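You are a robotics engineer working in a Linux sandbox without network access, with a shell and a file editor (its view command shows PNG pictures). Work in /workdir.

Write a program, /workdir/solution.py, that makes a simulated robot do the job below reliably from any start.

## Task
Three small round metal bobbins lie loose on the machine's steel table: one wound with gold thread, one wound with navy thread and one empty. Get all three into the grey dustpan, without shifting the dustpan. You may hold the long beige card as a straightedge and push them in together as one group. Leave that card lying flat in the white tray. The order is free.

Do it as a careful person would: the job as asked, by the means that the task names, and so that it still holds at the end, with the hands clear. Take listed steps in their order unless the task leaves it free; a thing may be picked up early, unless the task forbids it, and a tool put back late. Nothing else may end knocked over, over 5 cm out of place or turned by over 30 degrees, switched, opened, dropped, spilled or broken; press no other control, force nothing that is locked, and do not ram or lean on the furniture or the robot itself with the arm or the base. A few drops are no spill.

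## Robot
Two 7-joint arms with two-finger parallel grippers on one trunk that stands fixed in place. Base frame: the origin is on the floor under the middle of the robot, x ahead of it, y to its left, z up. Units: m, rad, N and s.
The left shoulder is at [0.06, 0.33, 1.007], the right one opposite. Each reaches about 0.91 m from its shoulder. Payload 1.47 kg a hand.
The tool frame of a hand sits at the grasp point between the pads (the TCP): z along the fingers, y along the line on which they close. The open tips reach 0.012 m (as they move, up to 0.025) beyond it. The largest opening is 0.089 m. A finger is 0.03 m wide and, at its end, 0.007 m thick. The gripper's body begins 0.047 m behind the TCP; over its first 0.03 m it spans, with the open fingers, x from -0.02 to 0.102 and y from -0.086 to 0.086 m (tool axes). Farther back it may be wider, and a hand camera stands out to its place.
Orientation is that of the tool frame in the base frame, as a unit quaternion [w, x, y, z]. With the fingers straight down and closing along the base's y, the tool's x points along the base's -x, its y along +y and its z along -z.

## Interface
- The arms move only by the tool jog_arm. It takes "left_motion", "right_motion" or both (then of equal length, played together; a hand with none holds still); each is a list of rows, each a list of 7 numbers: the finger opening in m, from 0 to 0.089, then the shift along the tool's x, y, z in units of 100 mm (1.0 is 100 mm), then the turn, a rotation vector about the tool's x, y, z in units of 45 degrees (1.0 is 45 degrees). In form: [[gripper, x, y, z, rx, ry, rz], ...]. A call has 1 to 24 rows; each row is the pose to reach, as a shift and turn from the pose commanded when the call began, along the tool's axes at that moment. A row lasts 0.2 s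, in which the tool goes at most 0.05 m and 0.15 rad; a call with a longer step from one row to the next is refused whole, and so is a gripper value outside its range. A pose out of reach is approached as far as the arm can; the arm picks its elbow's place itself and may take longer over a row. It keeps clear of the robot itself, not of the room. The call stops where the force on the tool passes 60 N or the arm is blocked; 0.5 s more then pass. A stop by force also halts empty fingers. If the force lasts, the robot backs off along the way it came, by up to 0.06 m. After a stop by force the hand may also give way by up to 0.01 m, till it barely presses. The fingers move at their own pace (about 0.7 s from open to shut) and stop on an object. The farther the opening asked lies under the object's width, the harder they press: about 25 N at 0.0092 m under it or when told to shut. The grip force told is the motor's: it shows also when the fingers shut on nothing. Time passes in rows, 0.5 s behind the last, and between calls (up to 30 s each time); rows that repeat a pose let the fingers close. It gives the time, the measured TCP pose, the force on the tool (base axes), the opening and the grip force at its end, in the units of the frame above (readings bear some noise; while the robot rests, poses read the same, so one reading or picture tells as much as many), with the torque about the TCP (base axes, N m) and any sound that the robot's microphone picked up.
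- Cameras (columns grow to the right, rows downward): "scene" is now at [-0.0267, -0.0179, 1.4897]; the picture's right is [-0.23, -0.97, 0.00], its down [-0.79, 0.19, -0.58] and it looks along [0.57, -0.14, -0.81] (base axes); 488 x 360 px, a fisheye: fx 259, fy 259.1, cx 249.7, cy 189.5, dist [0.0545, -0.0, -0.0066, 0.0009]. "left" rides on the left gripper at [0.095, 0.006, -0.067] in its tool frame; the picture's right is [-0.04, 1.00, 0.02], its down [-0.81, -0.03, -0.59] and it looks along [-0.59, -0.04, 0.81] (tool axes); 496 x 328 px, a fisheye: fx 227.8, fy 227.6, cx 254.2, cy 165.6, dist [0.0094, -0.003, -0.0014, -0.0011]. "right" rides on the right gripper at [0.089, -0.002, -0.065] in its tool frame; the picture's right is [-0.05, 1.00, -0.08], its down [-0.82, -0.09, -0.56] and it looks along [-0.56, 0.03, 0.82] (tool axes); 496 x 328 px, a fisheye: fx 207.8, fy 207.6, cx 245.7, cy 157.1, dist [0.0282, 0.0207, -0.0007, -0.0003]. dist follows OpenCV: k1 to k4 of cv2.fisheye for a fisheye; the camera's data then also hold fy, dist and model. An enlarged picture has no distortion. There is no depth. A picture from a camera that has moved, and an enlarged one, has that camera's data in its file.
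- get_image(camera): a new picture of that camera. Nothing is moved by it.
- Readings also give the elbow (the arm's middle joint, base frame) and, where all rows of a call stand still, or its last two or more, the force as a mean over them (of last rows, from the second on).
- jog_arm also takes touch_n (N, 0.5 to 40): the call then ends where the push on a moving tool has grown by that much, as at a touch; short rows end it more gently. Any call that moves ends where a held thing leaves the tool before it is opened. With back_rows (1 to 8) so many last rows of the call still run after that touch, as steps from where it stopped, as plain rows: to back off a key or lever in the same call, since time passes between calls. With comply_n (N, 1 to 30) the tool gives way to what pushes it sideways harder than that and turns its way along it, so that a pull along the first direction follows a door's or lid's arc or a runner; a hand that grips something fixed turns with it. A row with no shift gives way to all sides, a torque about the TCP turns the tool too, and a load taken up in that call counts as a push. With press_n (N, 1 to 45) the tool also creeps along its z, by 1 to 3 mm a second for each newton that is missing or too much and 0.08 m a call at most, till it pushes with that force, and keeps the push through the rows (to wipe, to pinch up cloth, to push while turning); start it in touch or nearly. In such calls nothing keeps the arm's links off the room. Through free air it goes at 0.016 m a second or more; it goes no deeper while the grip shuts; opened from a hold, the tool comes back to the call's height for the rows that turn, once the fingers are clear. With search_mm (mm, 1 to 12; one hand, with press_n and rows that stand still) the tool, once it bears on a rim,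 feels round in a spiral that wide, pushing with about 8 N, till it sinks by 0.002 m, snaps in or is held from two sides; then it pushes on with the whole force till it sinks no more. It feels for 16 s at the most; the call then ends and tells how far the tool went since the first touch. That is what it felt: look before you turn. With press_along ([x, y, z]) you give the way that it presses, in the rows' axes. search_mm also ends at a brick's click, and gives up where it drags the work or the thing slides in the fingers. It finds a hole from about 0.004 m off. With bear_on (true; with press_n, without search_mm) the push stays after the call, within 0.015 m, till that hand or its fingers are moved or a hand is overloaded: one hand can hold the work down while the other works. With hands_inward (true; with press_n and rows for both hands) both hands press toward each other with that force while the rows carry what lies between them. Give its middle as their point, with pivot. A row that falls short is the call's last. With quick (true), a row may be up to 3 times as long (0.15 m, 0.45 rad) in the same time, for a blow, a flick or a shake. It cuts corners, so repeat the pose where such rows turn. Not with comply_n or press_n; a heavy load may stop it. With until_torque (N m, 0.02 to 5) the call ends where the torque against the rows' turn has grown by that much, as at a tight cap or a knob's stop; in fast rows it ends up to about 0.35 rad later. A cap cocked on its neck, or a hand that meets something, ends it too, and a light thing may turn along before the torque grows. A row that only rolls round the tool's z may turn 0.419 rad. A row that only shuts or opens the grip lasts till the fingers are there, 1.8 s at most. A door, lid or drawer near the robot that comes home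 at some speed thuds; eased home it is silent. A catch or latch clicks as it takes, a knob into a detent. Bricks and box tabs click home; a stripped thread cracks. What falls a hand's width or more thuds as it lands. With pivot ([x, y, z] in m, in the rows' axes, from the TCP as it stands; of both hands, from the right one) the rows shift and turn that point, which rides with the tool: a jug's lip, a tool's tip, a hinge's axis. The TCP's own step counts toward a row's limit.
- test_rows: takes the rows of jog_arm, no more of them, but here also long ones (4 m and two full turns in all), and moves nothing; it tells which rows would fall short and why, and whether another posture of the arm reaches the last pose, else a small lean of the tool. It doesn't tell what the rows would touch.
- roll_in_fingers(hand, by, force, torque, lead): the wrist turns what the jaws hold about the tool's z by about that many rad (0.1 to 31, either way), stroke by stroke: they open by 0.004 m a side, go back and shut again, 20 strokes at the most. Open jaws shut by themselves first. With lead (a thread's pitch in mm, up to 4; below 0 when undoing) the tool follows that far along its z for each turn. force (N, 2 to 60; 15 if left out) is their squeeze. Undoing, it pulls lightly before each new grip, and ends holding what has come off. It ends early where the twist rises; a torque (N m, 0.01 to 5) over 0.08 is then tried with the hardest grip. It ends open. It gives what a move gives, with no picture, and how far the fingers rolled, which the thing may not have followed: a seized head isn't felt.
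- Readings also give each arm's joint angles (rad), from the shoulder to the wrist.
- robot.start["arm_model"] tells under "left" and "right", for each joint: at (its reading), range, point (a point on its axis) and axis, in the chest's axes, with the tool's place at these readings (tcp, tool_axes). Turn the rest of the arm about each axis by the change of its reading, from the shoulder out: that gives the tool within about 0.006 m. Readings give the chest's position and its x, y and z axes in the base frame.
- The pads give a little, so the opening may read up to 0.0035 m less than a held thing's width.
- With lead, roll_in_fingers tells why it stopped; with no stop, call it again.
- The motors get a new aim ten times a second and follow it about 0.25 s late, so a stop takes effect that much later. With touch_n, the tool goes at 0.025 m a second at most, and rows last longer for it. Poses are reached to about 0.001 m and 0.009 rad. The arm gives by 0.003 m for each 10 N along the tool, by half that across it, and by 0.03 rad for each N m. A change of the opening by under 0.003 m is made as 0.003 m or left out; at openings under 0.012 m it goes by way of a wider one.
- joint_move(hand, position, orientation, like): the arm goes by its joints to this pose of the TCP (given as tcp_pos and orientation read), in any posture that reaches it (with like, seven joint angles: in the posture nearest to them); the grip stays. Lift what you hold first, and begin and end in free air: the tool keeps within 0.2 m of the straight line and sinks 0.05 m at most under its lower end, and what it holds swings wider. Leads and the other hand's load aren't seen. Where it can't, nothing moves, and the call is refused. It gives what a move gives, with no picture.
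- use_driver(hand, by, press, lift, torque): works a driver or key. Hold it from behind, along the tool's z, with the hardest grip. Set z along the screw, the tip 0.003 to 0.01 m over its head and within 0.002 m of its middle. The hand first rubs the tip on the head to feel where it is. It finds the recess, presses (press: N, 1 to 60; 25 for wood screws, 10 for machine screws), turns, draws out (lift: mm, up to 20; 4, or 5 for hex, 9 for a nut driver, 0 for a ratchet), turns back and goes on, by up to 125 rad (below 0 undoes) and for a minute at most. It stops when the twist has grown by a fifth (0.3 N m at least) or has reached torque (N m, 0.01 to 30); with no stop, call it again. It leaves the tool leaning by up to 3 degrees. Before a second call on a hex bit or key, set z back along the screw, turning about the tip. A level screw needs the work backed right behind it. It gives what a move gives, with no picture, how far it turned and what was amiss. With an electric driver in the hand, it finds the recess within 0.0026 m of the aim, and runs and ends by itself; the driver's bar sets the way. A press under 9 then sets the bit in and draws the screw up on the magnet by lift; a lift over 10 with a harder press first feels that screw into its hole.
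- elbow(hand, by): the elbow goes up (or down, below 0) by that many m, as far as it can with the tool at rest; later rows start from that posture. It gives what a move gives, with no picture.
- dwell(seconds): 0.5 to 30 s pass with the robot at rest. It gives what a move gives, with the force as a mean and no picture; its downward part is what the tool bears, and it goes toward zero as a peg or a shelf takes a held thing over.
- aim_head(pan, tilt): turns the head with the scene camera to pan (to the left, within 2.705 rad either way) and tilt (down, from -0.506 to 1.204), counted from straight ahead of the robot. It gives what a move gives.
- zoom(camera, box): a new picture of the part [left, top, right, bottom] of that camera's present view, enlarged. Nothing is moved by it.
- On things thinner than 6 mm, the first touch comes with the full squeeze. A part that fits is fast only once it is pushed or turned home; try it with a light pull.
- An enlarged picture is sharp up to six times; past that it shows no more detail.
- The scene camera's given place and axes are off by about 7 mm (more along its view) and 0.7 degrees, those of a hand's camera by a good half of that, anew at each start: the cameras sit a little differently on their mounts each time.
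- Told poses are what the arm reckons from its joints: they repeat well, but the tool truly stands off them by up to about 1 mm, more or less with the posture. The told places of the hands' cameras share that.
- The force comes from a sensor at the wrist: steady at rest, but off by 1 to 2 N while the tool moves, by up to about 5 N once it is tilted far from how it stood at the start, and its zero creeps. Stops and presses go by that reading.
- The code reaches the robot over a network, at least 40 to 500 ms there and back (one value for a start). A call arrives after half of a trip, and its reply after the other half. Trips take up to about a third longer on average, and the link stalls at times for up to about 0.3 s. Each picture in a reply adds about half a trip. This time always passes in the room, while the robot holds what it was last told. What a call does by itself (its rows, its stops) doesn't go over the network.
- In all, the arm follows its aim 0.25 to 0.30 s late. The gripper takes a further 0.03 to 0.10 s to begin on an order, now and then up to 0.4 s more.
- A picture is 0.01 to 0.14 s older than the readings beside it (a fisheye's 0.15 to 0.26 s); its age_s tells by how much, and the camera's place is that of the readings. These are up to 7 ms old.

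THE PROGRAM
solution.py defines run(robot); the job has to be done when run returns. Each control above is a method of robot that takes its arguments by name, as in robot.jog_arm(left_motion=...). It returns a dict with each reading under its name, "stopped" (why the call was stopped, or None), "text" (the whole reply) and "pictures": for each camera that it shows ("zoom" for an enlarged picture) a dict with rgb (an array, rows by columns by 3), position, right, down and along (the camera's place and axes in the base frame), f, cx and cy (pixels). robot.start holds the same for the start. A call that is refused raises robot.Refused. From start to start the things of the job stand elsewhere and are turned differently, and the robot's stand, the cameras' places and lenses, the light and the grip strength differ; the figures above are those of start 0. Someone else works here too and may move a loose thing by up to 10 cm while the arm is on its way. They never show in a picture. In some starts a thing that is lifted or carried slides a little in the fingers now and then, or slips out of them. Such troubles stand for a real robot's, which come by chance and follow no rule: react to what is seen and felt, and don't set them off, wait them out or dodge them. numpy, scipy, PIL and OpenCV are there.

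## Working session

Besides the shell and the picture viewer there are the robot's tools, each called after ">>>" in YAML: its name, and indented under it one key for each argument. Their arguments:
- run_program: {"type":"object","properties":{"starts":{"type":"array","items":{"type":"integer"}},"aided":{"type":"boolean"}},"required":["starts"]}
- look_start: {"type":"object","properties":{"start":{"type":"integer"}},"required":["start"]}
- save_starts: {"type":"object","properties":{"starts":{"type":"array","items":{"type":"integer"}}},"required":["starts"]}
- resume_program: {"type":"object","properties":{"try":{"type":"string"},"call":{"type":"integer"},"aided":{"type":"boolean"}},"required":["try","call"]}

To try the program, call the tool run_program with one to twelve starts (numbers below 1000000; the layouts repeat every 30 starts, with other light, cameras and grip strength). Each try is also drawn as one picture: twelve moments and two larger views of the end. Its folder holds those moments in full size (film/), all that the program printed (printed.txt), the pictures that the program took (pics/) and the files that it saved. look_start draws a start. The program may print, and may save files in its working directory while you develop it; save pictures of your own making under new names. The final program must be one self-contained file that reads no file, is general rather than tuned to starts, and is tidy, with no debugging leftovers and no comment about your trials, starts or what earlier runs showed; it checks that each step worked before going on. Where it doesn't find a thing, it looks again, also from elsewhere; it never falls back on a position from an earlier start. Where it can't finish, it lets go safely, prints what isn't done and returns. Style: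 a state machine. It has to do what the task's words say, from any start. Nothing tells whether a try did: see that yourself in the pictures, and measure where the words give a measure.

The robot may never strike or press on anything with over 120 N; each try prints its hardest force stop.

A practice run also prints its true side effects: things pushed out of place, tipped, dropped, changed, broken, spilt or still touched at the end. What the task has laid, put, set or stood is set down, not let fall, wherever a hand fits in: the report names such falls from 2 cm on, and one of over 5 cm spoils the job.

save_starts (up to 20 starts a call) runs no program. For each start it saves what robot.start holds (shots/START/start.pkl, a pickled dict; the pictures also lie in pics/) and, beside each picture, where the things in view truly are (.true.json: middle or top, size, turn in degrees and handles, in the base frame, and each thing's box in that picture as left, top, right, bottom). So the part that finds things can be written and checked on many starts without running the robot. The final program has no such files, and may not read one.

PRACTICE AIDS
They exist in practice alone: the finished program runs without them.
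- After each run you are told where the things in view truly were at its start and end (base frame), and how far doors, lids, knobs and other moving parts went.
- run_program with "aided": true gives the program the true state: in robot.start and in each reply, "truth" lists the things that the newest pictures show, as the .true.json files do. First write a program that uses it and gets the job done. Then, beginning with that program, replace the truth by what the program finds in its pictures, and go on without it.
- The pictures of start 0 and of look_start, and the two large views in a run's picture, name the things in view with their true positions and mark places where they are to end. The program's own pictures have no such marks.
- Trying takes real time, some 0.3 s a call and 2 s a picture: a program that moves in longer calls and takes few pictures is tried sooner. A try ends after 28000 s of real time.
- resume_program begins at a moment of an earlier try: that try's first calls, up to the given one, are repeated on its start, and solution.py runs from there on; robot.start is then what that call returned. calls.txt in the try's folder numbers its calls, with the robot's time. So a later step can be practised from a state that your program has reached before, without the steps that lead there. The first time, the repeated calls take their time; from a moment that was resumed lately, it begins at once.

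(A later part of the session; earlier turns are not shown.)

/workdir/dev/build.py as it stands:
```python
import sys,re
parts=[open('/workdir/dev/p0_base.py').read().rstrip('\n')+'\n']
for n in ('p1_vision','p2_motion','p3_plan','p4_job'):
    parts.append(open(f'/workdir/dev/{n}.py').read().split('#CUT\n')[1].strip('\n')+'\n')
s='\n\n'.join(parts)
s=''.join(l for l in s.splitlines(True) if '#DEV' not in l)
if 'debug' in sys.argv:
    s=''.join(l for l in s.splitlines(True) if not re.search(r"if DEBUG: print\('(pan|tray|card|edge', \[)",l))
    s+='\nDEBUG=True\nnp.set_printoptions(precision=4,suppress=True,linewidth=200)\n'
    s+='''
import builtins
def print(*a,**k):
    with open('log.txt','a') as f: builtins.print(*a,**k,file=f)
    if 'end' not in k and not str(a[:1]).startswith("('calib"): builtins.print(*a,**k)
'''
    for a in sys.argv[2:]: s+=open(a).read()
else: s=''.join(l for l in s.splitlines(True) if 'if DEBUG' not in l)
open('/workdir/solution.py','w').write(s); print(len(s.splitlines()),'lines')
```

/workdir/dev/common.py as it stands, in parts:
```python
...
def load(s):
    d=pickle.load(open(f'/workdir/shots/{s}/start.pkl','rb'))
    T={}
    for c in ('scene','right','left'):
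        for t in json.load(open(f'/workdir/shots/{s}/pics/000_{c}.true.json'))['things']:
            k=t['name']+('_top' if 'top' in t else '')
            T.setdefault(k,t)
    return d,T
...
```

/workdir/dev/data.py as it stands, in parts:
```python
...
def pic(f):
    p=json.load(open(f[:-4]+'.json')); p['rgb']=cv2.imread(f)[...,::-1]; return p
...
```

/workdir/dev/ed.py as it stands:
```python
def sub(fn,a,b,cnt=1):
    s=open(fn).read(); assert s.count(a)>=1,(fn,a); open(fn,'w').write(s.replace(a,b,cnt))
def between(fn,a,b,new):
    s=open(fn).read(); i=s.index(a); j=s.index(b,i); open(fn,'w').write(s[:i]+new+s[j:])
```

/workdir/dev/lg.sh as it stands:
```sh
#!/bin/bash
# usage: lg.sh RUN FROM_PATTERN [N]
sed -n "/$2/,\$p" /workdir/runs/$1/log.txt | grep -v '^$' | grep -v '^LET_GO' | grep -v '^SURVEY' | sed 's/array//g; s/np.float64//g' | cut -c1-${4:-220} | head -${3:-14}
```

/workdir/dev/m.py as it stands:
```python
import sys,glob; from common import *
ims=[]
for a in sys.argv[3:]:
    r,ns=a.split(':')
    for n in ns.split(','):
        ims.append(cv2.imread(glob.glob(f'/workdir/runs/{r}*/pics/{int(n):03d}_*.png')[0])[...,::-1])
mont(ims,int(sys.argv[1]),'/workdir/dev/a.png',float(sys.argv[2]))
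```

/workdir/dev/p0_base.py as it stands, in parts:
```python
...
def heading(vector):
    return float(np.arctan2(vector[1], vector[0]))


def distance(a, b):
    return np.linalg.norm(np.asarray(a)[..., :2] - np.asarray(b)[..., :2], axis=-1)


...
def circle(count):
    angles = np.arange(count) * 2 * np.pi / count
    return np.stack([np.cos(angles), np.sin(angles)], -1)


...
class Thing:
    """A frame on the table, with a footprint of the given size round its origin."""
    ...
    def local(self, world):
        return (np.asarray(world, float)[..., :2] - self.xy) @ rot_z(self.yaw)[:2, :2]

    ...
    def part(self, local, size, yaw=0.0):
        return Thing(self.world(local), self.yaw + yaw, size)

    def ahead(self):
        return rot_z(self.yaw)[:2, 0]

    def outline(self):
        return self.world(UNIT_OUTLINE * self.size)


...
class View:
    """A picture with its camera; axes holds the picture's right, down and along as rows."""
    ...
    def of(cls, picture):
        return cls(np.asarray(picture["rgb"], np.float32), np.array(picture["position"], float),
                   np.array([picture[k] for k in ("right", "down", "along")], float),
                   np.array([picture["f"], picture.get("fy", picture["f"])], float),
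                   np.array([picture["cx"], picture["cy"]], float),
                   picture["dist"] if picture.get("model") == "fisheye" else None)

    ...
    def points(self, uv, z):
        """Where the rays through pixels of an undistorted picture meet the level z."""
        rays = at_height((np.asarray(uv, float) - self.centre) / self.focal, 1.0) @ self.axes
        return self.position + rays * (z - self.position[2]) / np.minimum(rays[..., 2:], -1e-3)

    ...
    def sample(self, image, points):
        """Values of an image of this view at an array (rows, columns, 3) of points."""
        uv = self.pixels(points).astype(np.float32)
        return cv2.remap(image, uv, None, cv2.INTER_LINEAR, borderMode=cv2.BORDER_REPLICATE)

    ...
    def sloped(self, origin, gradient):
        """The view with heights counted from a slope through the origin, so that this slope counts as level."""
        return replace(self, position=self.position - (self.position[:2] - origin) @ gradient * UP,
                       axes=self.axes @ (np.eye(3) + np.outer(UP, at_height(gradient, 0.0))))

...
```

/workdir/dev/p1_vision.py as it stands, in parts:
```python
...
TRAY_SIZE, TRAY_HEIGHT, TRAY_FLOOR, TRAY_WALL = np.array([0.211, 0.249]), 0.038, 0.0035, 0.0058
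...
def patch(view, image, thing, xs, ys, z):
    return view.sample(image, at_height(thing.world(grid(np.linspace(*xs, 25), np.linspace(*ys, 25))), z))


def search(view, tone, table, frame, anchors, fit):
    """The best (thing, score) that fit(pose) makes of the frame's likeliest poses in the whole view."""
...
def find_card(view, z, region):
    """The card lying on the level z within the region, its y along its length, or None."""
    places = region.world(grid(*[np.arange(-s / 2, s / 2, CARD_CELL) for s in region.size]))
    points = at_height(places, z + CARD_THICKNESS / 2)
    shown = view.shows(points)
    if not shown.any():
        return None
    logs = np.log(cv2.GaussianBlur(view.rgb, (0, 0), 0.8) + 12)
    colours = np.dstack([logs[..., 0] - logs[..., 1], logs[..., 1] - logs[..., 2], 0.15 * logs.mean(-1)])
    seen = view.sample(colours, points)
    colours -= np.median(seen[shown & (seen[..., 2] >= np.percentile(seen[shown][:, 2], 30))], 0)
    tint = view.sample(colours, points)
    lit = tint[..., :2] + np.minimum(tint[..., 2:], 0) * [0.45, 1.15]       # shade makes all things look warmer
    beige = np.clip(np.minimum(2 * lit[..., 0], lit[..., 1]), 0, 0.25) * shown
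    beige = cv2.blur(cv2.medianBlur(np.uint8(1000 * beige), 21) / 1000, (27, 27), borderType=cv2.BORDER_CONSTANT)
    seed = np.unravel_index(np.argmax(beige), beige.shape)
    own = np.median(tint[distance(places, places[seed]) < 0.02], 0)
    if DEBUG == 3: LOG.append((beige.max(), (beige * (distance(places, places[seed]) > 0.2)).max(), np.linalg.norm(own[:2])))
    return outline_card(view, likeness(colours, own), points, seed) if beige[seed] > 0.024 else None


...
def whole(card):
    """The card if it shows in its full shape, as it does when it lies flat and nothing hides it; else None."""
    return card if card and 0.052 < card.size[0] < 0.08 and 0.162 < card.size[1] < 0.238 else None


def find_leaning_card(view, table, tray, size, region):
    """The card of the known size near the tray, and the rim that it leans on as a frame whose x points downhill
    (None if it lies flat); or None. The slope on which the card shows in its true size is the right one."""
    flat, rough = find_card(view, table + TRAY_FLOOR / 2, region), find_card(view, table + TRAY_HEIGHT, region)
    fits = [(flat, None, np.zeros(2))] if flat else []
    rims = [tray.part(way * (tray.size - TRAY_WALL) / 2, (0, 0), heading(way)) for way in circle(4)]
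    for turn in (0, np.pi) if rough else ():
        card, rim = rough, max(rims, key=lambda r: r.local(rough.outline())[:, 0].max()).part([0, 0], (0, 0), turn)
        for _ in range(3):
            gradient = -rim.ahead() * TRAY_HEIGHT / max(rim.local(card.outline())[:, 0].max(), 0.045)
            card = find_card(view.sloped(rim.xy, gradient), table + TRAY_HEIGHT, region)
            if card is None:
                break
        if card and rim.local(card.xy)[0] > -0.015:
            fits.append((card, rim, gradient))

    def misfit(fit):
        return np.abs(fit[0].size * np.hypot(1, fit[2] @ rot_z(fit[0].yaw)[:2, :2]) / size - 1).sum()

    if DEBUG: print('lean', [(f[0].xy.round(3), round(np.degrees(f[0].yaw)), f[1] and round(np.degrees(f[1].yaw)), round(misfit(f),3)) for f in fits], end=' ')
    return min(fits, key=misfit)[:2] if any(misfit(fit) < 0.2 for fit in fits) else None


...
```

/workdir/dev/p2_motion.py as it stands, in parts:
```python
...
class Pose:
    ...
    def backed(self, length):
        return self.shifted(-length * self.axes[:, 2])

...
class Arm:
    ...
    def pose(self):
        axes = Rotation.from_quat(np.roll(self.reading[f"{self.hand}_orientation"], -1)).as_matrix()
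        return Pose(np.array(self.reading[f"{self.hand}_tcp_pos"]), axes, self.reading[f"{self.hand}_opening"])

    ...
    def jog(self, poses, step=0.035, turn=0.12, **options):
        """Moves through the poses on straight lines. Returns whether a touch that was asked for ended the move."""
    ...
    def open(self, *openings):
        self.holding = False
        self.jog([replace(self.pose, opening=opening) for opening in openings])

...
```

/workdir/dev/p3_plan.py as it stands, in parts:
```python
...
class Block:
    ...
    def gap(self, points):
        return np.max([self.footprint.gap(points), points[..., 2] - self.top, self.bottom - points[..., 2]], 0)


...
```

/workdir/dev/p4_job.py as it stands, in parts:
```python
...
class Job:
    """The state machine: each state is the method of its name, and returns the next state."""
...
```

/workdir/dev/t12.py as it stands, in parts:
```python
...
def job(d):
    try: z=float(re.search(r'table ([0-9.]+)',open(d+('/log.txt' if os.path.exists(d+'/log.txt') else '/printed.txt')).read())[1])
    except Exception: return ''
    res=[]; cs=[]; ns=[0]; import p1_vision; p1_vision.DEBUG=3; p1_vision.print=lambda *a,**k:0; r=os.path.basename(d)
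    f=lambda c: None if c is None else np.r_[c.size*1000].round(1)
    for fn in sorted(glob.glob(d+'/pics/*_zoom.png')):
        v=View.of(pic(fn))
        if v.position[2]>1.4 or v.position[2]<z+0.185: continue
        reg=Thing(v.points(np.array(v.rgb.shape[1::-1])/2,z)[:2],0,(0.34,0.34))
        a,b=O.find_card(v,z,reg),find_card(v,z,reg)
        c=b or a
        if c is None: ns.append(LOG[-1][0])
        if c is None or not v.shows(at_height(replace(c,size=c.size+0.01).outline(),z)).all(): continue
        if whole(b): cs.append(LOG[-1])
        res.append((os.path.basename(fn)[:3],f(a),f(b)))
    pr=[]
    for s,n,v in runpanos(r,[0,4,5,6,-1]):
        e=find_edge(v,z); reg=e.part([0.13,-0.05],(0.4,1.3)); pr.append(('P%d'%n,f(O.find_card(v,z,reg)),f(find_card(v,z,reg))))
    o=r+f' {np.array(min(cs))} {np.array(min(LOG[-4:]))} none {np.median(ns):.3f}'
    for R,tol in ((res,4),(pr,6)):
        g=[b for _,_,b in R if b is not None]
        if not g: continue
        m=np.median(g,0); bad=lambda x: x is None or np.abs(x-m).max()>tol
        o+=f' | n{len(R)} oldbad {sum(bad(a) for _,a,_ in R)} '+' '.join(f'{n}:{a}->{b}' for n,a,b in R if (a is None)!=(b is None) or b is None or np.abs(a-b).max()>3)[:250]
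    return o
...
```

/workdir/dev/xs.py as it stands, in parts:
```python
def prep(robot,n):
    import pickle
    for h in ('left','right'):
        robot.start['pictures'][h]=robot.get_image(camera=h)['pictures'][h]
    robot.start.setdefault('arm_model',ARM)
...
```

>>> run_program:
  starts: [128,123,21,114,14,110,125,105,112,115,118,71]

```text
start 128: the program ran to its end; ended at 250 s after 132 calls; force stops 0; side effects: none; picture: runs/025_start128/film.png
truly, at the start (base frame, m): full gold bobbin middle [0.506, 0.041, 0.93], turned -21.0 degrees; dustpan top [0.583, -0.372, 0.93], turned 82.0 degrees; empty bobbin middle [0.632, -0.132, 0.93], turned 120.0 degrees; full navy bobbin middle [0.498, -0.119, 0.93], turned -7.0 degrees; fly pattern middle [0.554, -0.058, 0.926], turned -5.0 degrees; issue tray top [0.608, 0.228, 0.928], turned 86.0 degrees; issue tray middle [0.608, 0.228, 0.944], turned 86.0 degrees; dustpan middle [0.578, -0.41, 0.956], turned 82.0 degrees
truly, at the end (base frame, m): full gold bobbin middle [0.582, -0.374, 0.934], turned 19.0 degrees; dustpan top [0.583, -0.372, 0.93], turned 82.0 degrees; empty bobbin middle [0.64, -0.383, 0.934], turned 121.0 degrees; full navy bobbin middle [0.527, -0.369, 0.934], turned -7.0 degrees; fly pattern middle [0.605, 0.197, 0.93], turned 78.0 degrees; issue tray top [0.607, 0.237, 0.928], turned 87.0 degrees
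truly, parts that move: second pocket setter folder slides from 0 (shut) to 100 (open) mm: -0 at the start, -0 to -0 on the way, -0 at the end; second pocket setter start button slides from 0 (shut) to 5 (open) mm: -0 at the start, -0 to -0 on the way, -0 at the end; second pocket setter emergency stop slides from 0 (shut) to 13 (open) mm: 0 at the start, 0 to 0 on the way, 0 at the end
LAY_CARD: practice release
Done: the three bobbins are in the dustpan and the card lies flat in the tray.

start 123: the program ran to its end; ended at 297 s after 157 calls; force stops 0; side effects: none; picture: runs/025_start123/film.png
truly, at the start (base frame, m): full gold bobbin middle [0.618, 0.006, 0.935], turned 165.0 degrees; dustpan top [0.544, -0.338, 0.934], turned 81.0 degrees; empty bobbin middle [0.641, -0.097, 0.935], turned -90.0 degrees; full navy bobbin middle [0.536, -0.161, 0.935], turned 105.0 degrees; fly pattern middle [0.469, -0.066, 0.931], turned -1.0 degrees; issue tray top [0.587, 0.176, 0.933], turned 5.0 degrees; issue tray middle [0.587, 0.176, 0.949], turned 5.0 degrees; dustpan middle [0.538, -0.375, 0.961], turned 81.0 degrees
truly, at the end (base frame, m): full gold bobbin middle [0.543, -0.342, 0.939], turned -114.0 degrees; dustpan top [0.544, -0.338, 0.934], turned 81.0 degrees; empty bobbin middle [0.49, -0.333, 0.939], turned -130.0 degrees; full navy bobbin middle [0.596, -0.352, 0.939], turned 25.0 degrees; fly pattern middle [0.524, 0.159, 0.934], turned 13.0 degrees; issue tray top [0.587, 0.177, 0.933], turned 5.0 degrees
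truly, parts that move: second pocket setter folder slides from 0 (shut) to 100 (open) mm: -0 at the start, -0 to -0 on the way, -0 at the end; second pocket setter start button slides from 0 (shut) to 5 (open) mm: -0 at the start, -0 to -0 on the way, -0 at the end
LAY_CARD: practice release
Done: the three bobbins are in the dustpan and the card lies flat in the tray.

start 21: the program ran to its end; ended at 430 s after 216 calls; force stops 0; side effects: none; picture: runs/025_start21/film.png
truly, at the start (base frame, m): full gold bobbin middle [0.561, 0.107, 0.923], turned 136.0 degrees; dustpan top [0.544, -0.293, 0.922], turned 79.0 degrees; empty bobbin middle [0.458, 0.113, 0.923], turned 75.0 degrees; full navy bobbin middle [0.667, -0.103, 0.923], turned 78.0 degrees; fly pattern middle [0.499, -0.024, 0.919], turned -158.0 degrees; issue tray top [0.535, 0.275, 0.921], turned 2.0 degrees; dustpan middle [0.537, -0.33, 0.949], turned 79.0 degrees; issue tray middle [0.535, 0.275, 0.936], turned 2.0 degrees
truly, at the end (base frame, m): full gold bobbin middle [0.493, -0.296, 0.927], turned 140.0 degrees; dustpan top [0.544, -0.293, 0.922], turned 79.0 degrees; empty bobbin middle [0.546, -0.304, 0.927], turned 68.0 degrees; full navy bobbin middle [0.596, -0.312, 0.927], turned 37.0 degrees; fly pattern middle [0.572, 0.277, 0.922], turned 179.0 degrees; issue tray top [0.535, 0.275, 0.921], turned 2.0 degrees
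truly, parts that move: second pocket setter folder slides from 0 (shut) to 100 (open) mm: -0 at the start, -0 to -0 on the way, -0 at the end; second pocket setter start button slides from 0 (shut) to 5 (open) mm: -0 at the start, -0 to -0 on the way, -0 at the end; second pocket setter emergency stop slides from 0 (shut) to 13 (open) mm: 0 at the start, 0 to 0 on the way, 0 at the end
LAY_CARD: practice release
Done: the three bobbins are in the dustpan and the card lies flat in the tray.

start 114: the program ran to its end; ended at 360 s after 185 calls; force stops 0; side effects: none; picture: runs/025_start114/film.png
truly, at the start (base frame, m): full gold bobbin middle [0.562, -0.19, 0.917], turned -18.0 degrees; dustpan top [0.566, -0.402, 0.917], turned 85.0 degrees; empty bobbin middle [0.637, -0.181, 0.917], turned -119.0 degrees; full navy bobbin middle [0.457, -0.171, 0.917], turned -155.0 degrees; fly pattern middle [0.504, -0.039, 0.913], turned -55.0 degrees; issue tray top [0.551, 0.195, 0.915], turned -90.0 degrees; issue tray middle [0.551, 0.195, 0.931], turned -90.0 degrees; dustpan middle [0.563, -0.439, 0.943], turned 85.0 degrees
truly, at the end (base frame, m): full gold bobbin middle [0.62, -0.412, 0.921], turned 61.0 degrees; dustpan top [0.566, -0.402, 0.917], turned 85.0 degrees; empty bobbin middle [0.513, -0.402, 0.921], turned -159.0 degrees; full navy bobbin middle [0.564, -0.406, 0.921], turned -155.0 degrees; fly pattern middle [0.544, 0.199, 0.916], turned -165.0 degrees; issue tray top [0.552, 0.195, 0.915], turned -90.0 degrees; dustpan middle [0.563, -0.439, 0.943], turned 85.0 degrees
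truly, parts that move: second pocket setter folder slides from 0 (shut) to 100 (open) mm: -0 at the start, -0 to -0 on the way, -0 at the end; second pocket setter start button slides from 0 (shut) to 5 (open) mm: -0 at the start, -0 to -0 on the way, -0 at the end; second pocket setter emergency stop slides from 0 (shut) to 13 (open) mm: 0 at the start, 0 to 0 on the way, 0 at the end
LAY_CARD: practice release
Done: the three bobbins are in the dustpan and the card lies flat in the tray.

start 14: the program ran to its end; ended at 352 s after 183 calls; force stops 0; side effects: none; picture: runs/025_start14/film.png
truly, at the start (base frame, m): full gold bobbin middle [0.678, -0.068, 0.929], turned -42.0 degrees; dustpan top [0.592, -0.236, 0.929], turned 83.0 degrees; empty bobbin middle [0.601, 0.076, 0.929], turned -90.0 degrees; full navy bobbin middle [0.535, 0.191, 0.929], turned -53.0 degrees; fly pattern middle [0.548, 0.006, 0.925], turned -98.0 degrees; issue tray top [0.506, 0.346, 0.927], turned 2.0 degrees; issue tray middle [0.506, 0.346, 0.944], turned 2.0 degrees; dustpan middle [0.587, -0.274, 0.956], turned 83.0 degrees
truly, at the end (base frame, m): dustpan top [0.592, -0.236, 0.929], turned 83.0 degrees; empty bobbin middle [0.537, -0.239, 0.933], turned -90.0 degrees; full navy bobbin middle [0.593, -0.244, 0.933], turned -53.0 degrees; fly pattern middle [0.548, 0.006, 0.925], turned -98.0 degrees; issue tray top [0.506, 0.346, 0.927], turned 2.0 degrees; issue tray middle [0.506, 0.346, 0.944], turned 2.0 degrees
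truly, parts that move: second pocket setter folder slides from 0 (shut) to 100 (open) mm: -0 at the start, -0 to -0 on the way, -0 at the end; second pocket setter start button slides from 0 (shut) to 5 (open) mm: -0 at the start, -0 to -0 on the way, -0 at the end
MEASURE_CARD: the card isn't where it was seen
MEASURE_CARD: the card isn't where it was seen
MEASURE_CARD: the card isn't where it was seen
MEASURE_CARD: the card isn't where it was seen
MEASURE_CARD: the card isn't where it was seen
MEASURE_CARD: the card isn't where it was seen
MEASURE_CARD: the card isn't where it was seen
MEASURE_CARD: the card isn't where it was seen
MEASURE_CARD: the card isn't where it was seen
MEASURE_CARD: the card isn't where it was seen
Not done: the card wasn't seen lying flat in the tray.

start 110: the program ran to its end; ended at 286 s after 145 calls; force stops 0; side effects: none; picture: runs/025_start110/film.png
truly, at the start (base frame, m): full gold bobbin middle [0.592, 0.061, 0.918], turned 33.0 degrees; dustpan top [0.58, -0.274, 0.917], turned 79.0 degrees; empty bobbin middle [0.498, -0.067, 0.918], turned -171.0 degrees; full navy bobbin middle [0.568, -0.04, 0.918], turned -150.0 degrees; fly pattern middle [0.529, 0.063, 0.914], turned -4.0 degrees; issue tray top [0.574, 0.299, 0.915], turned 78.0 degrees; dustpan middle [0.573, -0.311, 0.944], turned 79.0 degrees; issue tray middle [0.574, 0.299, 0.931], turned 78.0 degrees
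truly, at the end (base frame, m): full gold bobbin middle [0.58, -0.282, 0.921], turned -8.0 degrees; dustpan top [0.581, -0.274, 0.917], turned 79.0 degrees; empty bobbin middle [0.635, -0.293, 0.921], turned -170.0 degrees; full navy bobbin middle [0.526, -0.271, 0.921], turned -150.0 degrees; fly pattern middle [0.569, 0.257, 0.917], turned -108.0 degrees; issue tray top [0.574, 0.299, 0.915], turned 78.0 degrees
truly, parts that move: second pocket setter folder slides from 0 (shut) to 100 (open) mm: -0 at the start, -0 to -0 on the way, -0 at the end; second pocket setter start button slides from 0 (shut) to 5 (open) mm: -0 at the start, -0 to -0 on the way, -0 at the end
LAY_CARD: practice release
Done: the three bobbins are in the dustpan and the card lies flat in the tray.

start 125: the program ran to its end; ended at 332 s after 185 calls; force stops 0; side effects: none; picture: runs/025_start125/film.png
truly, at the start (base frame, m): full gold bobbin middle [0.57, -0.008, 0.924], turned -35.0 degrees; dustpan top [0.62, -0.195, 0.923], turned 98.0 degrees; empty bobbin middle [0.665, 0.047, 0.924], turned -95.0 degrees; full navy bobbin middle [0.674, 0.126, 0.924], turned -2.0 degrees; fly pattern middle [0.522, 0.195, 0.92], turned 99.0 degrees; issue tray top [0.538, 0.414, 0.921], turned 7.0 degrees; issue tray middle [0.538, 0.414, 0.937], turned 7.0 degrees
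truly, at the end (base frame, m): full gold bobbin middle [0.673, -0.193, 0.927], turned -115.0 degrees; dustpan top [0.62, -0.195, 0.923], turned 98.0 degrees; empty bobbin middle [0.566, -0.208, 0.927], turned -95.0 degrees; full navy bobbin middle [0.619, -0.201, 0.927], turned -44.0 degrees; fly pattern middle [0.495, 0.41, 0.923], turned 22.0 degrees; issue tray top [0.538, 0.413, 0.921], turned 7.0 degrees; issue tray middle [0.538, 0.413, 0.937], turned 7.0 degrees
truly, parts that move: second pocket setter folder slides from 0 (shut) to 100 (open) mm: -0 at the start, -0 to -0 on the way, -0 at the end; second pocket setter start button slides from 0 (shut) to 5 (open) mm: -0 at the start, -0 to -0 on the way, -0 at the end
LAY_CARD: practice release
Done: the three bobbins are in the dustpan and the card lies flat in the tray.

start 105: the program ran to its end; ended at 429 s after 236 calls; force stops 0; side effects: none; picture: runs/025_start105/film.png
truly, at the start (base frame, m): full gold bobbin middle [0.635, -0.092, 0.933], turned 112.0 degrees; dustpan top [0.601, -0.343, 0.933], turned 87.0 degrees; empty bobbin middle [0.663, -0.064, 0.933], turned -20.0 degrees; full navy bobbin middle [0.614, -0.133, 0.933], turned 57.0 degrees; fly pattern middle [0.544, 0.01, 0.929], turned -3.0 degrees; issue tray top [0.606, 0.28, 0.931], turned -3.0 degrees; dustpan middle [0.599, -0.381, 0.959], turned 87.0 degrees
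truly, at the end (base frame, m): full gold bobbin middle [0.547, -0.347, 0.937], turned 112.0 degrees; dustpan top [0.601, -0.343, 0.933], turned 87.0 degrees; empty bobbin middle [0.601, -0.35, 0.937], turned -59.0 degrees; fly pattern middle [0.647, 0.28, 0.932], turned -8.0 degrees; issue tray top [0.606, 0.279, 0.931], turned -3.0 degrees
truly, parts that move: second pocket setter folder slides from 0 (shut) to 100 (open) mm: -0 at the start, -0 to -0 on the way, -0 at the end; second pocket setter start button slides from 0 (shut) to 5 (open) mm: -0 at the start, -0 to -0 on the way, -0 at the end; second pocket setter emergency stop slides from 0 (shut) to 13 (open) mm: 0 at the start, 0 to 0 on the way, 0 at the end
LAY_CARD: practice release
Done: the three bobbins are in the dustpan and the card lies flat in the tray.

start 112: the program ran to its end; ended at 334 s after 165 calls; force stops 0; side effects: none; picture: runs/025_start112/film.png
truly, at the start (base frame, m): full gold bobbin middle [0.637, 0.058, 0.917], turned 105.0 degrees; dustpan top [0.563, -0.274, 0.917], turned 86.0 degrees; empty bobbin middle [0.625, -0.002, 0.917], turned 11.0 degrees; full navy bobbin middle [0.453, 0.002, 0.917], turned 120.0 degrees; fly pattern middle [0.561, 0.031, 0.913], turned 0.0 degrees; issue tray top [0.569, 0.336, 0.915], turned -2.0 degrees; issue tray middle [0.569, 0.336, 0.931], turned -2.0 degrees; dustpan middle [0.56, -0.312, 0.943], turned 86.0 degrees
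truly, at the end (base frame, m): full gold bobbin middle [0.559, -0.282, 0.921], turned 67.0 degrees; dustpan top [0.563, -0.274, 0.917], turned 86.0 degrees; empty bobbin middle [0.616, -0.285, 0.921], turned 13.0 degrees; full navy bobbin middle [0.509, -0.278, 0.921], turned 119.0 degrees; fly pattern middle [0.538, 0.323, 0.916], turned 25.0 degrees; issue tray top [0.57, 0.336, 0.915], turned -2.0 degrees
truly, parts that move: second pocket setter folder slides from 0 (shut) to 100 (open) mm: -0 at the start, -0 to -0 on the way, -0 at the end; second pocket setter start button slides from 0 (shut) to 5 (open) mm: -0 at the start, -0 to -0 on the way, -0 at the end
LAY_CARD: practice release
Done: the three bobbins are in the dustpan and the card lies flat in the tray.

start 115: the program ran to its end; ended at 407 s after 231 calls; force stops 0; side effects: none; picture: runs/025_start115/film.png
truly, at the start (base frame, m): full gold bobbin middle [0.702, -0.011, 0.925], turned 130.0 degrees; dustpan top [0.594, -0.262, 0.924], turned 85.0 degrees; empty bobbin middle [0.557, -0.003, 0.925], turned 26.0 degrees; full navy bobbin middle [0.475, -0.051, 0.925], turned -16.0 degrees; fly pattern middle [0.541, 0.138, 0.921], turned 92.0 degrees; issue tray top [0.507, 0.335, 0.922], turned 7.0 degrees; issue tray middle [0.507, 0.335, 0.938], turned 7.0 degrees; dustpan middle [0.591, -0.299, 0.951], turned 85.0 degrees
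truly, at the end (base frame, m): full gold bobbin middle [0.593, -0.269, 0.928], turned 91.0 degrees; dustpan top [0.594, -0.262, 0.924], turned 85.0 degrees; empty bobbin middle [0.541, -0.265, 0.928], turned 26.0 degrees; full navy bobbin middle [0.654, -0.273, 0.928], turned -16.0 degrees; fly pattern middle [0.491, 0.264, 0.956], turned 48.0 degrees; issue tray top [0.507, 0.335, 0.922], turned 7.0 degrees; issue tray middle [0.507, 0.335, 0.938], turned 7.0 degrees
truly, parts that move: second pocket setter folder slides from 0 (shut) to 100 (open) mm: -0 at the start, -0 to -0 on the way, -0 at the end; second pocket setter start button slides from 0 (shut) to 5 (open) mm: -0 at the start, -0 to -0 on the way, -0 at the end; second pocket setter emergency stop slides from 0 (shut) to 13 (open) mm: 0 at the start, 0 to 0 on the way, 0 at the end
LAY_CARD: practice release
SLIDE_CARD: there is no free way for the card to the table's edge
SLIDE_CARD: there is no free way for the card to the table's edge
SLIDE_CARD: there is no free way for the card to the table's edge
INSPECT_RIM: the card isn't where it was seen
SLIDE_CARD: there is no free way for the card to the table's edge
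SLIDE_CARD: there is no free way for the card to the table's edge
Not done: the card wasn't seen lying flat in the tray.

start 118: the program ran to its end; ended at 599 s after 298 calls; force stops 0; side effects: pattern is still touched; picture: runs/025_start118/film.png
truly, at the start (base frame, m): full gold bobbin middle [0.561, -0.061, 0.921], turned 122.0 degrees; dustpan top [0.535, -0.427, 0.92], turned 91.0 degrees; empty bobbin middle [0.655, -0.24, 0.921], turned -31.0 degrees; full navy bobbin middle [0.522, -0.199, 0.921], turned 74.0 degrees; fly pattern middle [0.566, -0.152, 0.917], turned -92.0 degrees; issue tray top [0.527, 0.217, 0.919], turned -8.0 degrees; issue tray middle [0.527, 0.217, 0.935], turned -8.0 degrees; dustpan middle [0.536, -0.465, 0.947], turned 91.0 degrees
truly, at the end (base frame, m): full gold bobbin middle [0.54, -0.428, 0.924], turned 38.0 degrees; dustpan top [0.535, -0.427, 0.92], turned 91.0 degrees; empty bobbin middle [0.596, -0.432, 0.924], turned -72.0 degrees; full navy bobbin middle [0.483, -0.431, 0.924], turned 74.0 degrees; fly pattern middle [0.276, -0.58, 1.189], turned -37.0 degrees; issue tray top [0.527, 0.217, 0.919], turned -8.0 degrees; dustpan middle [0.536, -0.465, 0.947], turned 91.0 degrees
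truly, parts that move: second pocket setter folder slides from 0 (shut) to 100 (open) mm: -0 at the start, -0 to -0 on the way, -0 at the end; second pocket setter start button slides from 0 (shut) to 5 (open) mm: -0 at the start, -0 to -0 on the way, -0 at the end; second pocket setter emergency stop slides from 0 (shut) to 13 (open) mm: 0 at the start, 0 to 0 on the way, 0 at the end; second pocket setter cupboard door turns from 0 (shut) to 100 (open) degrees: 0 at the start, 0 to 0 on the way, 0 at the end
MEASURE_CARD: the card isn't where it was seen
SURVEY: the head camera doesn't show the table's edge, the dustpan and the tray
MEASURE_CARD: the card isn't where it was seen
MEASURE_CARD: the card isn't where it was seen
SURVEY: the head camera doesn't show the table's edge, the dustpan and the tray
MEASURE_CARD: the card isn't where it was seen
MEASURE_CARD: the card isn't where it was seen
SURVEY: the head camera doesn't show the table's edge, the dustpan and the tray
MEASURE_CARD: the card isn't where it was seen
MEASURE_CARD: the card isn't where it was seen
SURVEY: the head camera doesn't show the table's edge, the dustpan and the tray
Not done: the card wasn't seen lying flat in the tray.

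start 71: the program ran to its end; ended at 297 s after 170 calls; force stops 0; side effects: none; picture: runs/025_start71/film.png
truly, at the start (base frame, m): full gold bobbin middle [0.529, 0.166, 0.93], turned -104.0 degrees; dustpan top [0.551, -0.255, 0.93], turned 98.0 degrees; empty bobbin middle [0.633, 0.022, 0.93], turned -8.0 degrees; full navy bobbin middle [0.538, -0.022, 0.93], turned 161.0 degrees; fly pattern middle [0.448, 0.092, 0.926], turned 5.0 degrees; issue tray top [0.455, 0.344, 0.928], turned 1.0 degrees; issue tray middle [0.455, 0.344, 0.944], turned 1.0 degrees; dustpan middle [0.556, -0.293, 0.957], turned 98.0 degrees
truly, at the end (base frame, m): full gold bobbin middle [0.548, -0.267, 0.934], turned -24.0 degrees; dustpan top [0.551, -0.255, 0.93], turned 98.0 degrees; empty bobbin middle [0.497, -0.272, 0.934], turned -48.0 degrees; full navy bobbin middle [0.605, -0.255, 0.934], turned 161.0 degrees; fly pattern middle [0.455, 0.329, 0.93], turned 28.0 degrees; issue tray top [0.455, 0.344, 0.928], turned 1.0 degrees; issue tray middle [0.455, 0.344, 0.944], turned 1.0 degrees
truly, parts that move: second pocket setter folder slides from 0 (shut) to 100 (open) mm: -0 at the start, -0 to -0 on the way, -0 at the end; second pocket setter start button slides from 0 (shut) to 5 (open) mm: -0 at the start, -0 to -0 on the way, -0 at the end
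LAY_CARD: practice release
Done: the three bobbins are in the dustpan and the card lies flat in the tray.
```

```bash
cd /workdir && echo == 118; dev/lg.sh 025_start118 MEASURE 7; echo == 115; dev/lg.sh 025_start115 RELEASE 9; echo == 14; dev/lg.sh 025_start14 MEASURE 3; for s in 118 115 14; do ls runs/025_start$s/pics | grep png | sed 's/_zoom.png//; s/.png//; s/_scene/S/' | tr '\n' ' ' | cut -c110-440; echo; done
```

```text
== 118
MEASURE_CARD @160.1 way 2 0.052 calib left [ 566.4 -149.7    1.1    5.2    0.3] [ 0.3 -0.1 -0.1  0.3 -0.3 -0.2]
agree [-1.  -0.3] above 0.7 at [ 149.5 -144.2] 89.4 [0.0602 0.199 ] 
SLIDE_CARD @187.8 edge [ -0.7 -78.8] 
SLIDE_CARD @211.9 seen (([-1.3,  0.4]), (0.1), ([0.061 , 0.2027])) tip -0.0 right 5 to [ 36.3 -78.2] -30 
CHECK_CARD @256.2 above 0.7 
SEARCH @267.8 (6, 657, -519) (14, 594, -432) (5, 538, -428) (34, 537, -432) 
MEASURE_CARD @287.1 MEASURE_CARD: the card isn't where it was seen
== 115
LAY_CARD @252.3 RELEASE 17 [10, 11, 12, 13, 14, 15, 16, 17, 18, 19] LAY_CARD: practice release
CHECK_CARD @265.2 above 0.58 gap 0.0588 
INSPECT_RIM @273.5 lean [(([0.477, 0.266]), 52, None, (0.145)), (([0.483, 0.268]), 55, 97, (0.189))] 
MEASURE_CARD @276.2 agree [0.2 0.4] above 0.57 at [ 76.1 258.2] 45.8 [0.0718 0.233 ] 
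SLIDE_CARD @282.0 SLIDE_CARD: there is no free way for the card to the table's edge
CHECK_CARD @289.0 above 0.59 gap 0.0587 
INSPECT_RIM @297.1 lean [(([0.478, 0.266]), 52, None, (0.135)), (([0.483, 0.269]), 54, 97, (0.197))] 
MEASURE_CARD @300.5 agree [-0.6  0. ] above 0.57 at [ 76.  258.7] 45.8 [0.0721 0.2336] 
SLIDE_CARD @306.5 SLIDE_CARD: there is no free way for the card to the table's edge
== 14
MEASURE_CARD @154.3 MEASURE_CARD: the card isn't where it was seen
MEASURE_CARD @172.9 MEASURE_CARD: the card isn't where it was seen
MEASURE_CARD @191.6 MEASURE_CARD: the card isn't where it was seen
3S 074 075 076 077 080 095S 096 097 098 099 103 105 108 110 123 134S 135 136 137 138 140 144 146 148 150 154 156 159S 160 161 162 163 165S 166 167 168 169 171 175 177 179 181 185 187 190S 191 192 193 194 196 199 202 204 206 209 211 215S 216 217 218 219 221S 222 223 224 225 227 230 232 235 237 240 242 245S 246 247 248 249 251 254 

3 088S 089 090 091 092 094 097 100 102 114 125S 126 127 128 129 131 133 137 146S 147 148 149 150 152 154 168S 169 170 171 172 174 176 178 181 184S 185 186 187 188 190 192 194 197 200S 201 202 203 204 206 208 210 213 216S 217 218 219 220 222 224 226 230S 231 232 233 234 236 238 240 242 246S 247 248 249 250 252 254 256 258 262S 263

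2 087S 088 089 090 091 094 096 100S 101 102 103 104 106 109 112S 113 114 115 116 118 121 124S 125 126 127 128 130 133 136S 137 138 139 140 142 145 148S 149 150 151 152 154 157 160S 161 162 163 164 166 168 172S 173 174 175 176 178 180 184S 185 186 187 188 190 192 196S 197 198 199 200 202 204 208S 209 210 211 212 
```

View /workdir/runs/025_start118/film.png

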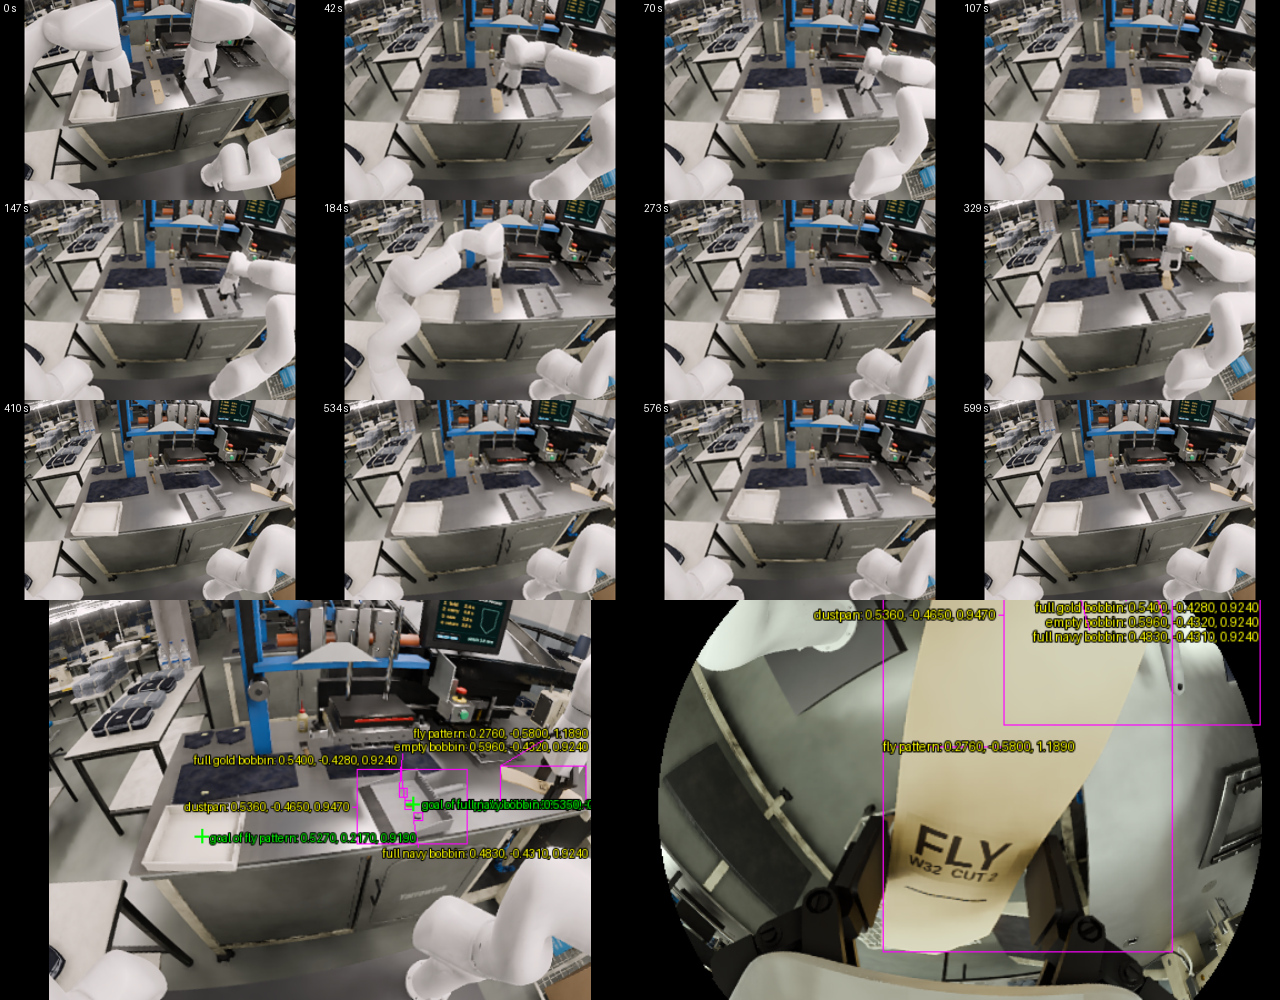

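>>> save_starts:
  starts: [118]

```text
shots/118: start.pkl, pics/000_scene.true.json, pics/000_right.true.json, pics/000_left.true.json
```

```bash
cd /workdir/dev && python3 m.py 4 0.6 025_start118:123,144 025_start115:174,176 025_start14:94,96,106,109; grep -h -o '"name": "fly pattern"[^}]*' ../shots/118/pics/*.true.json | head -1; python3 -c "
from common import *
print(load(118)[1]['fly pattern'])"; awk '$2>210 && $2<258' ../runs/025_start118/calls.txt | tr '\n' ';'
```

```text
"name": "fly pattern", "centre": [0.566, -0.152, 0.917], "size": [0.061, 0.202, 0.003], "yaw": -92.0, "tilt": 0, "foot_top_z": [0.915, 0.918], "box": [151, 164, 187, 236]
{'name': 'fly pattern', 'centre': [0.566, -0.152, 0.917], 'size': [0.061, 0.202, 0.003], 'yaw': -92.0, 'tilt': 0, 'foot_top_z': [0.915, 0.918], 'box': [227, 143, 253, 189]}
93 210.5 s jog_arm;94 211.9 s jog_arm;95 222.2 s jog_arm;96 223.5 s jog_arm;97 226.8 s joint_move;98 230.6 s joint_move;99 232.1 s jog_arm;100 232.4 s zoom;101 237.3 s jog_arm;102 239.5 s jog_arm;103 245.3 s jog_arm;104 249.8 s jog_arm;105 251.3 s jog_arm;106 252.5 s jog_arm;107 256.2 s joint_move;108 257.6 s aim_head;
```

View /workdir/dev/a.png

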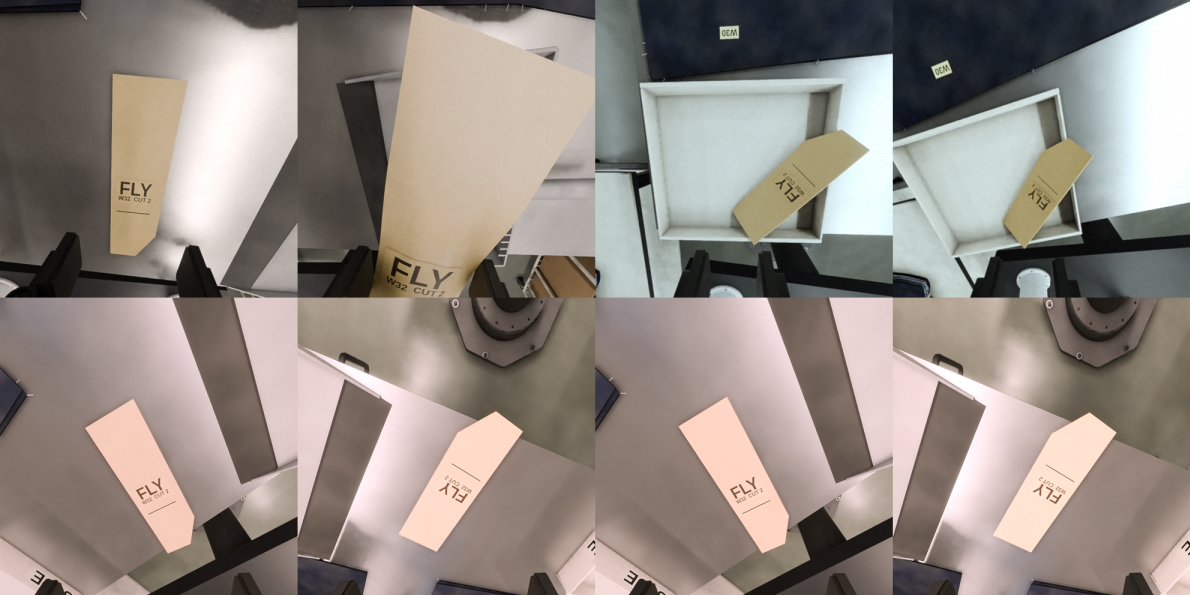

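```bash
cd /workdir/dev && export OMP_NUM_THREADS=1 && python3 - <<'EOF'
from ed import *
sub('p1_vision.py','''    beige = np.clip(np.minimum(2 * lit[..., 0], lit[..., 1]), 0, 0.25) * shown
''','''    overexposed = view.sample(view.rgb, points)[..., 0] > 245                # its red then says nothing
    beige = np.clip(np.minimum(2 * lit[..., 0] + overexposed, lit[..., 1]), 0, 0.25) * shown
''')
between('p1_vision.py','    flat, rough = find_card','    def misfit','''    flat, level = find_card(view, table + TRAY_FLOOR / 2, region), find_card(view, table + TRAY_HEIGHT, region)
    rims = [tray.part(way * (tray.size - TRAY_WALL) / 2, (0, 0), heading(way)) for way in circle(4)]
    fits = []
    if flat and not (tray.gap(flat.outline()).min() < -0.018 and tray.gap(flat.outline()).max() > 0.012):
        fits.append((flat, None, np.zeros(2)))
    for turn, rounds in ((0, 3), (np.pi, 3), (np.pi, 0)) if level else ():      # outward, inward, level on two rims
        rim = max(rims, key=lambda r: r.local(level.outline())[:, 0].max()).part([0, 0], (0, 0), turn)
        card, gradient = level, np.zeros(2)
        while card and rounds:
            gradient = -rim.ahead() * TRAY_HEIGHT / max(rim.local(card.outline())[:, 0].max(), 0.045)
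            card, rounds = find_card(view.sloped(rim.xy, gradient), table + TRAY_HEIGHT, region), rounds - 1
        if card and rim.local(card.xy)[0] > -0.015:
            fits.append((card, rim, gradient))

''')
EOF
cat > t23.py <<'EOF'
# find_card under added gain and cast, on recorded hand views that show the whole card
from t2 import *
import re
def job(d):
    z=float(re.search(r'table ([0-9.]+)',open(d+'/log.txt').read())[1]); o=os.path.basename(d); rng=np.random.default_rng(1); n=0; ref=None
    for fn in sorted(glob.glob(d+'/pics/*_zoom.png')):
        v=View.of(pic(fn))
        if not z+0.2<v.position[2]<z+0.28: continue
        reg=Thing(v.points(np.array(v.rgb.shape[1::-1])/2,z)[:2],0,(0.34,0.34)); c=whole(find_card(v,z,reg)); n+=1; ref=ref or c
        if c is None: o+=f' [{os.path.basename(fn)[:3]} none]'
        elif distance(c.xy,ref.xy)<0.02:
            col=np.median(patch(v,v.rgb,c,(-.02,.02),(-.07,.07),z).reshape(-1,3),0)
            for g in (0.6,1.15,1.3):
                gain=g*np.exp(rng.normal(0,0.04,3)); e=find_card(replace(v,rgb=np.float32(np.clip(v.rgb*gain+rng.normal(0,3,v.rgb.shape),0,255))),z,reg)
                if e is None or np.abs(e.size-c.size).max()>0.003: o+=f' {os.path.basename(fn)[:3]}x{g}{(col*gain).astype(int)}:{e and ((e.size-c.size)*1000).round()}'
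        if n==3: break
    return o
from multiprocessing import Pool
for o in Pool(2).imap(job,sorted(sum((glob.glob('/workdir/runs/'+p) for p in sys.argv[1:]),[]))):
    if ' ' in o: print(o,flush=True)
EOF
python3 t23.py '025*' '022*' '019*'; cat > x2.py <<'EOF'

def run(robot):
    r=robot.start; print(r['text'][:900])
    prep(robot,0); job=Job(robot); a=job.arms['right']; a.jog([a.pose.backed(0.045)],step=0.02); print(a.reading['right_opening'],a.reading['right_grasp_force'])
EOF
python3 build.py debug xs.py x2.py
```

```text
019_start66 [025 none]
019_start67 [019 none] 111x1.3[298 260 206]:[ -1. -32.]
019_start69 [019 none]
019_start71 099x1.3[273 233 229]:None
019_start73 100x1.3[269 228 228]:None
019_start90 [019 none]
019_start91 097x1.3[277 228 203]:[  0. -22.] 100x1.3[277 219 224]:None
019_start92 101x1.3[308 252 256]:None
019_start94 [020 none]
019_start98 094x1.3[268 228 214]:[ -1. -27.] 099x1.3[314 261 273]:None
022_start14 [019 none] 094x1.15[275 253 216]:[-2.  5.] [096 none]
022_start16 108x1.3[281 238 236]:[ -1. -88.]
022_start17 102x1.3[339 272 279]:None
022_start19 106x1.3[276 244 229]:[ -1. -90.]
022_start20 [019 none]
022_start21 097x1.3[283 268 257]:[ -0. -90.] 099x1.3[297 277 235]:[  0. -34.] 102x1.3[316 284 279]:None
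022_start23 [019 none] [076 none]
022_start24 098x1.3[311 249 258]:None
022_start26 099x1.3[290 249 250]:None
022_start27 [019 none]
022_start29 [019 none]
025_start110 099x1.3[285 249 225]:[  0. -89.]
025_start114 098x1.3[264 229 231]:None
025_start115 100x1.3[303 280 275]:None
025_start125 [019 none]
025_start128 105x1.3[268 235 226]:[ -1. -75.]
025_start14 [019 none] [096 none]
025_start21 097x1.15[252 271 218]:[  1. -21.] 097x1.3[282 267 255]:None 099x1.3[298 278 237]:[  0. -24.] 102x1.3[316 285 279]:None
025_start71 106x1.3[293 250 245]:None
1589 lines
```

>>> resume_program:
  try: "025_start118"
  call: 104

```text
start 118: the program ran to its end; ended at 252 s after 3 calls; force stops 0; side effects: pattern is still touched; picture: runs/027_start118/film.png
truly, at the start (base frame, m): full gold bobbin middle [0.561, -0.061, 0.921], turned 122.0 degrees; dustpan top [0.535, -0.427, 0.92], turned 91.0 degrees; empty bobbin middle [0.655, -0.24, 0.921], turned -31.0 degrees; full navy bobbin middle [0.522, -0.199, 0.921], turned 74.0 degrees; fly pattern middle [0.566, -0.152, 0.917], turned -92.0 degrees; issue tray top [0.527, 0.217, 0.919], turned -8.0 degrees; issue tray middle [0.527, 0.217, 0.935], turned -8.0 degrees; dustpan middle [0.536, -0.465, 0.947], turned 91.0 degrees
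truly, at the end (base frame, m): full gold bobbin middle [0.54, -0.428, 0.924], turned 38.0 degrees; dustpan top [0.535, -0.427, 0.92], turned 91.0 degrees; empty bobbin middle [0.596, -0.432, 0.924], turned -72.0 degrees; full navy bobbin middle [0.483, -0.431, 0.924], turned 74.0 degrees; fly pattern middle [0.455, -0.075, 0.965], turned -43.0 degrees; issue tray top [0.527, 0.217, 0.919], turned -8.0 degrees; issue tray middle [0.527, 0.217, 0.935], turned -8.0 degrees; dustpan middle [0.536, -0.465, 0.947], turned 91.0 degrees; back panel middle [0.81, 0.115, 0.92], turned 89.0 degrees
truly, parts that move: second pocket setter folder slides from 0 (shut) to 100 (open) mm: -0 at the start, -0 to -0 on the way, -0 at the end; second pocket setter start button slides from 0 (shut) to 5 (open) mm: -0 at the start, -0 to -0 on the way, -0 at the end; second pocket setter emergency stop slides from 0 (shut) to 13 (open) mm: 0 at the start, 0 to 0 on the way, 0 at the end; second pocket setter cupboard door turns from 0 (shut) to 100 (open) degrees: 0 at the start, 0 to 0 on the way, 0 at the end
time_s: 249.8
left_tcp_pos: [0.2702, 0.59, 1.1998]
left_orientation: [-0.001, 0.855, -0.519, 0.002]
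left_ft_force: [0.4, 0.0, -0.2]
left_torque: [-0.01, 0.05, 0.01]
left_opening: 0.0152
left_grasp_force: 0.1
left_joint angles: [-0.834, -0.382, -0.042, 1.74, -0.012, 1.782, -1.967]
left_elbow: [0.0181, 0.2871, 1.2978]
right_tcp_pos: [0.4534, -0.078, 0.936]
right_orientation: [-0.002, 0.876, 0.482, -0.005]
right_ft_force: [-1.2, -1.3, 4.4]
right_torque: [-0.08, -0.11, -0.06]
right_opening: 0.0652
right_grasp_force: 4.3
right_joint angles: [0.354, 0.033, 0.215, 2.094, -0.002, 1.026, -0.435]
right_elbow: [0.113, -0.2981, 1.2981]
right joints allow a turn about the tool's z of: [3.491, -2.618]
chest position: [-0.0002, -0.0001, 1.0068]
chest axes: [[1.0, 0.0, 0.0001], [0.0, 1.0, 0.0], [-0.0001, 0.0, 1.0]]
head pan, tilt: [-0.051, 0.81]
0.0648 3.4
```

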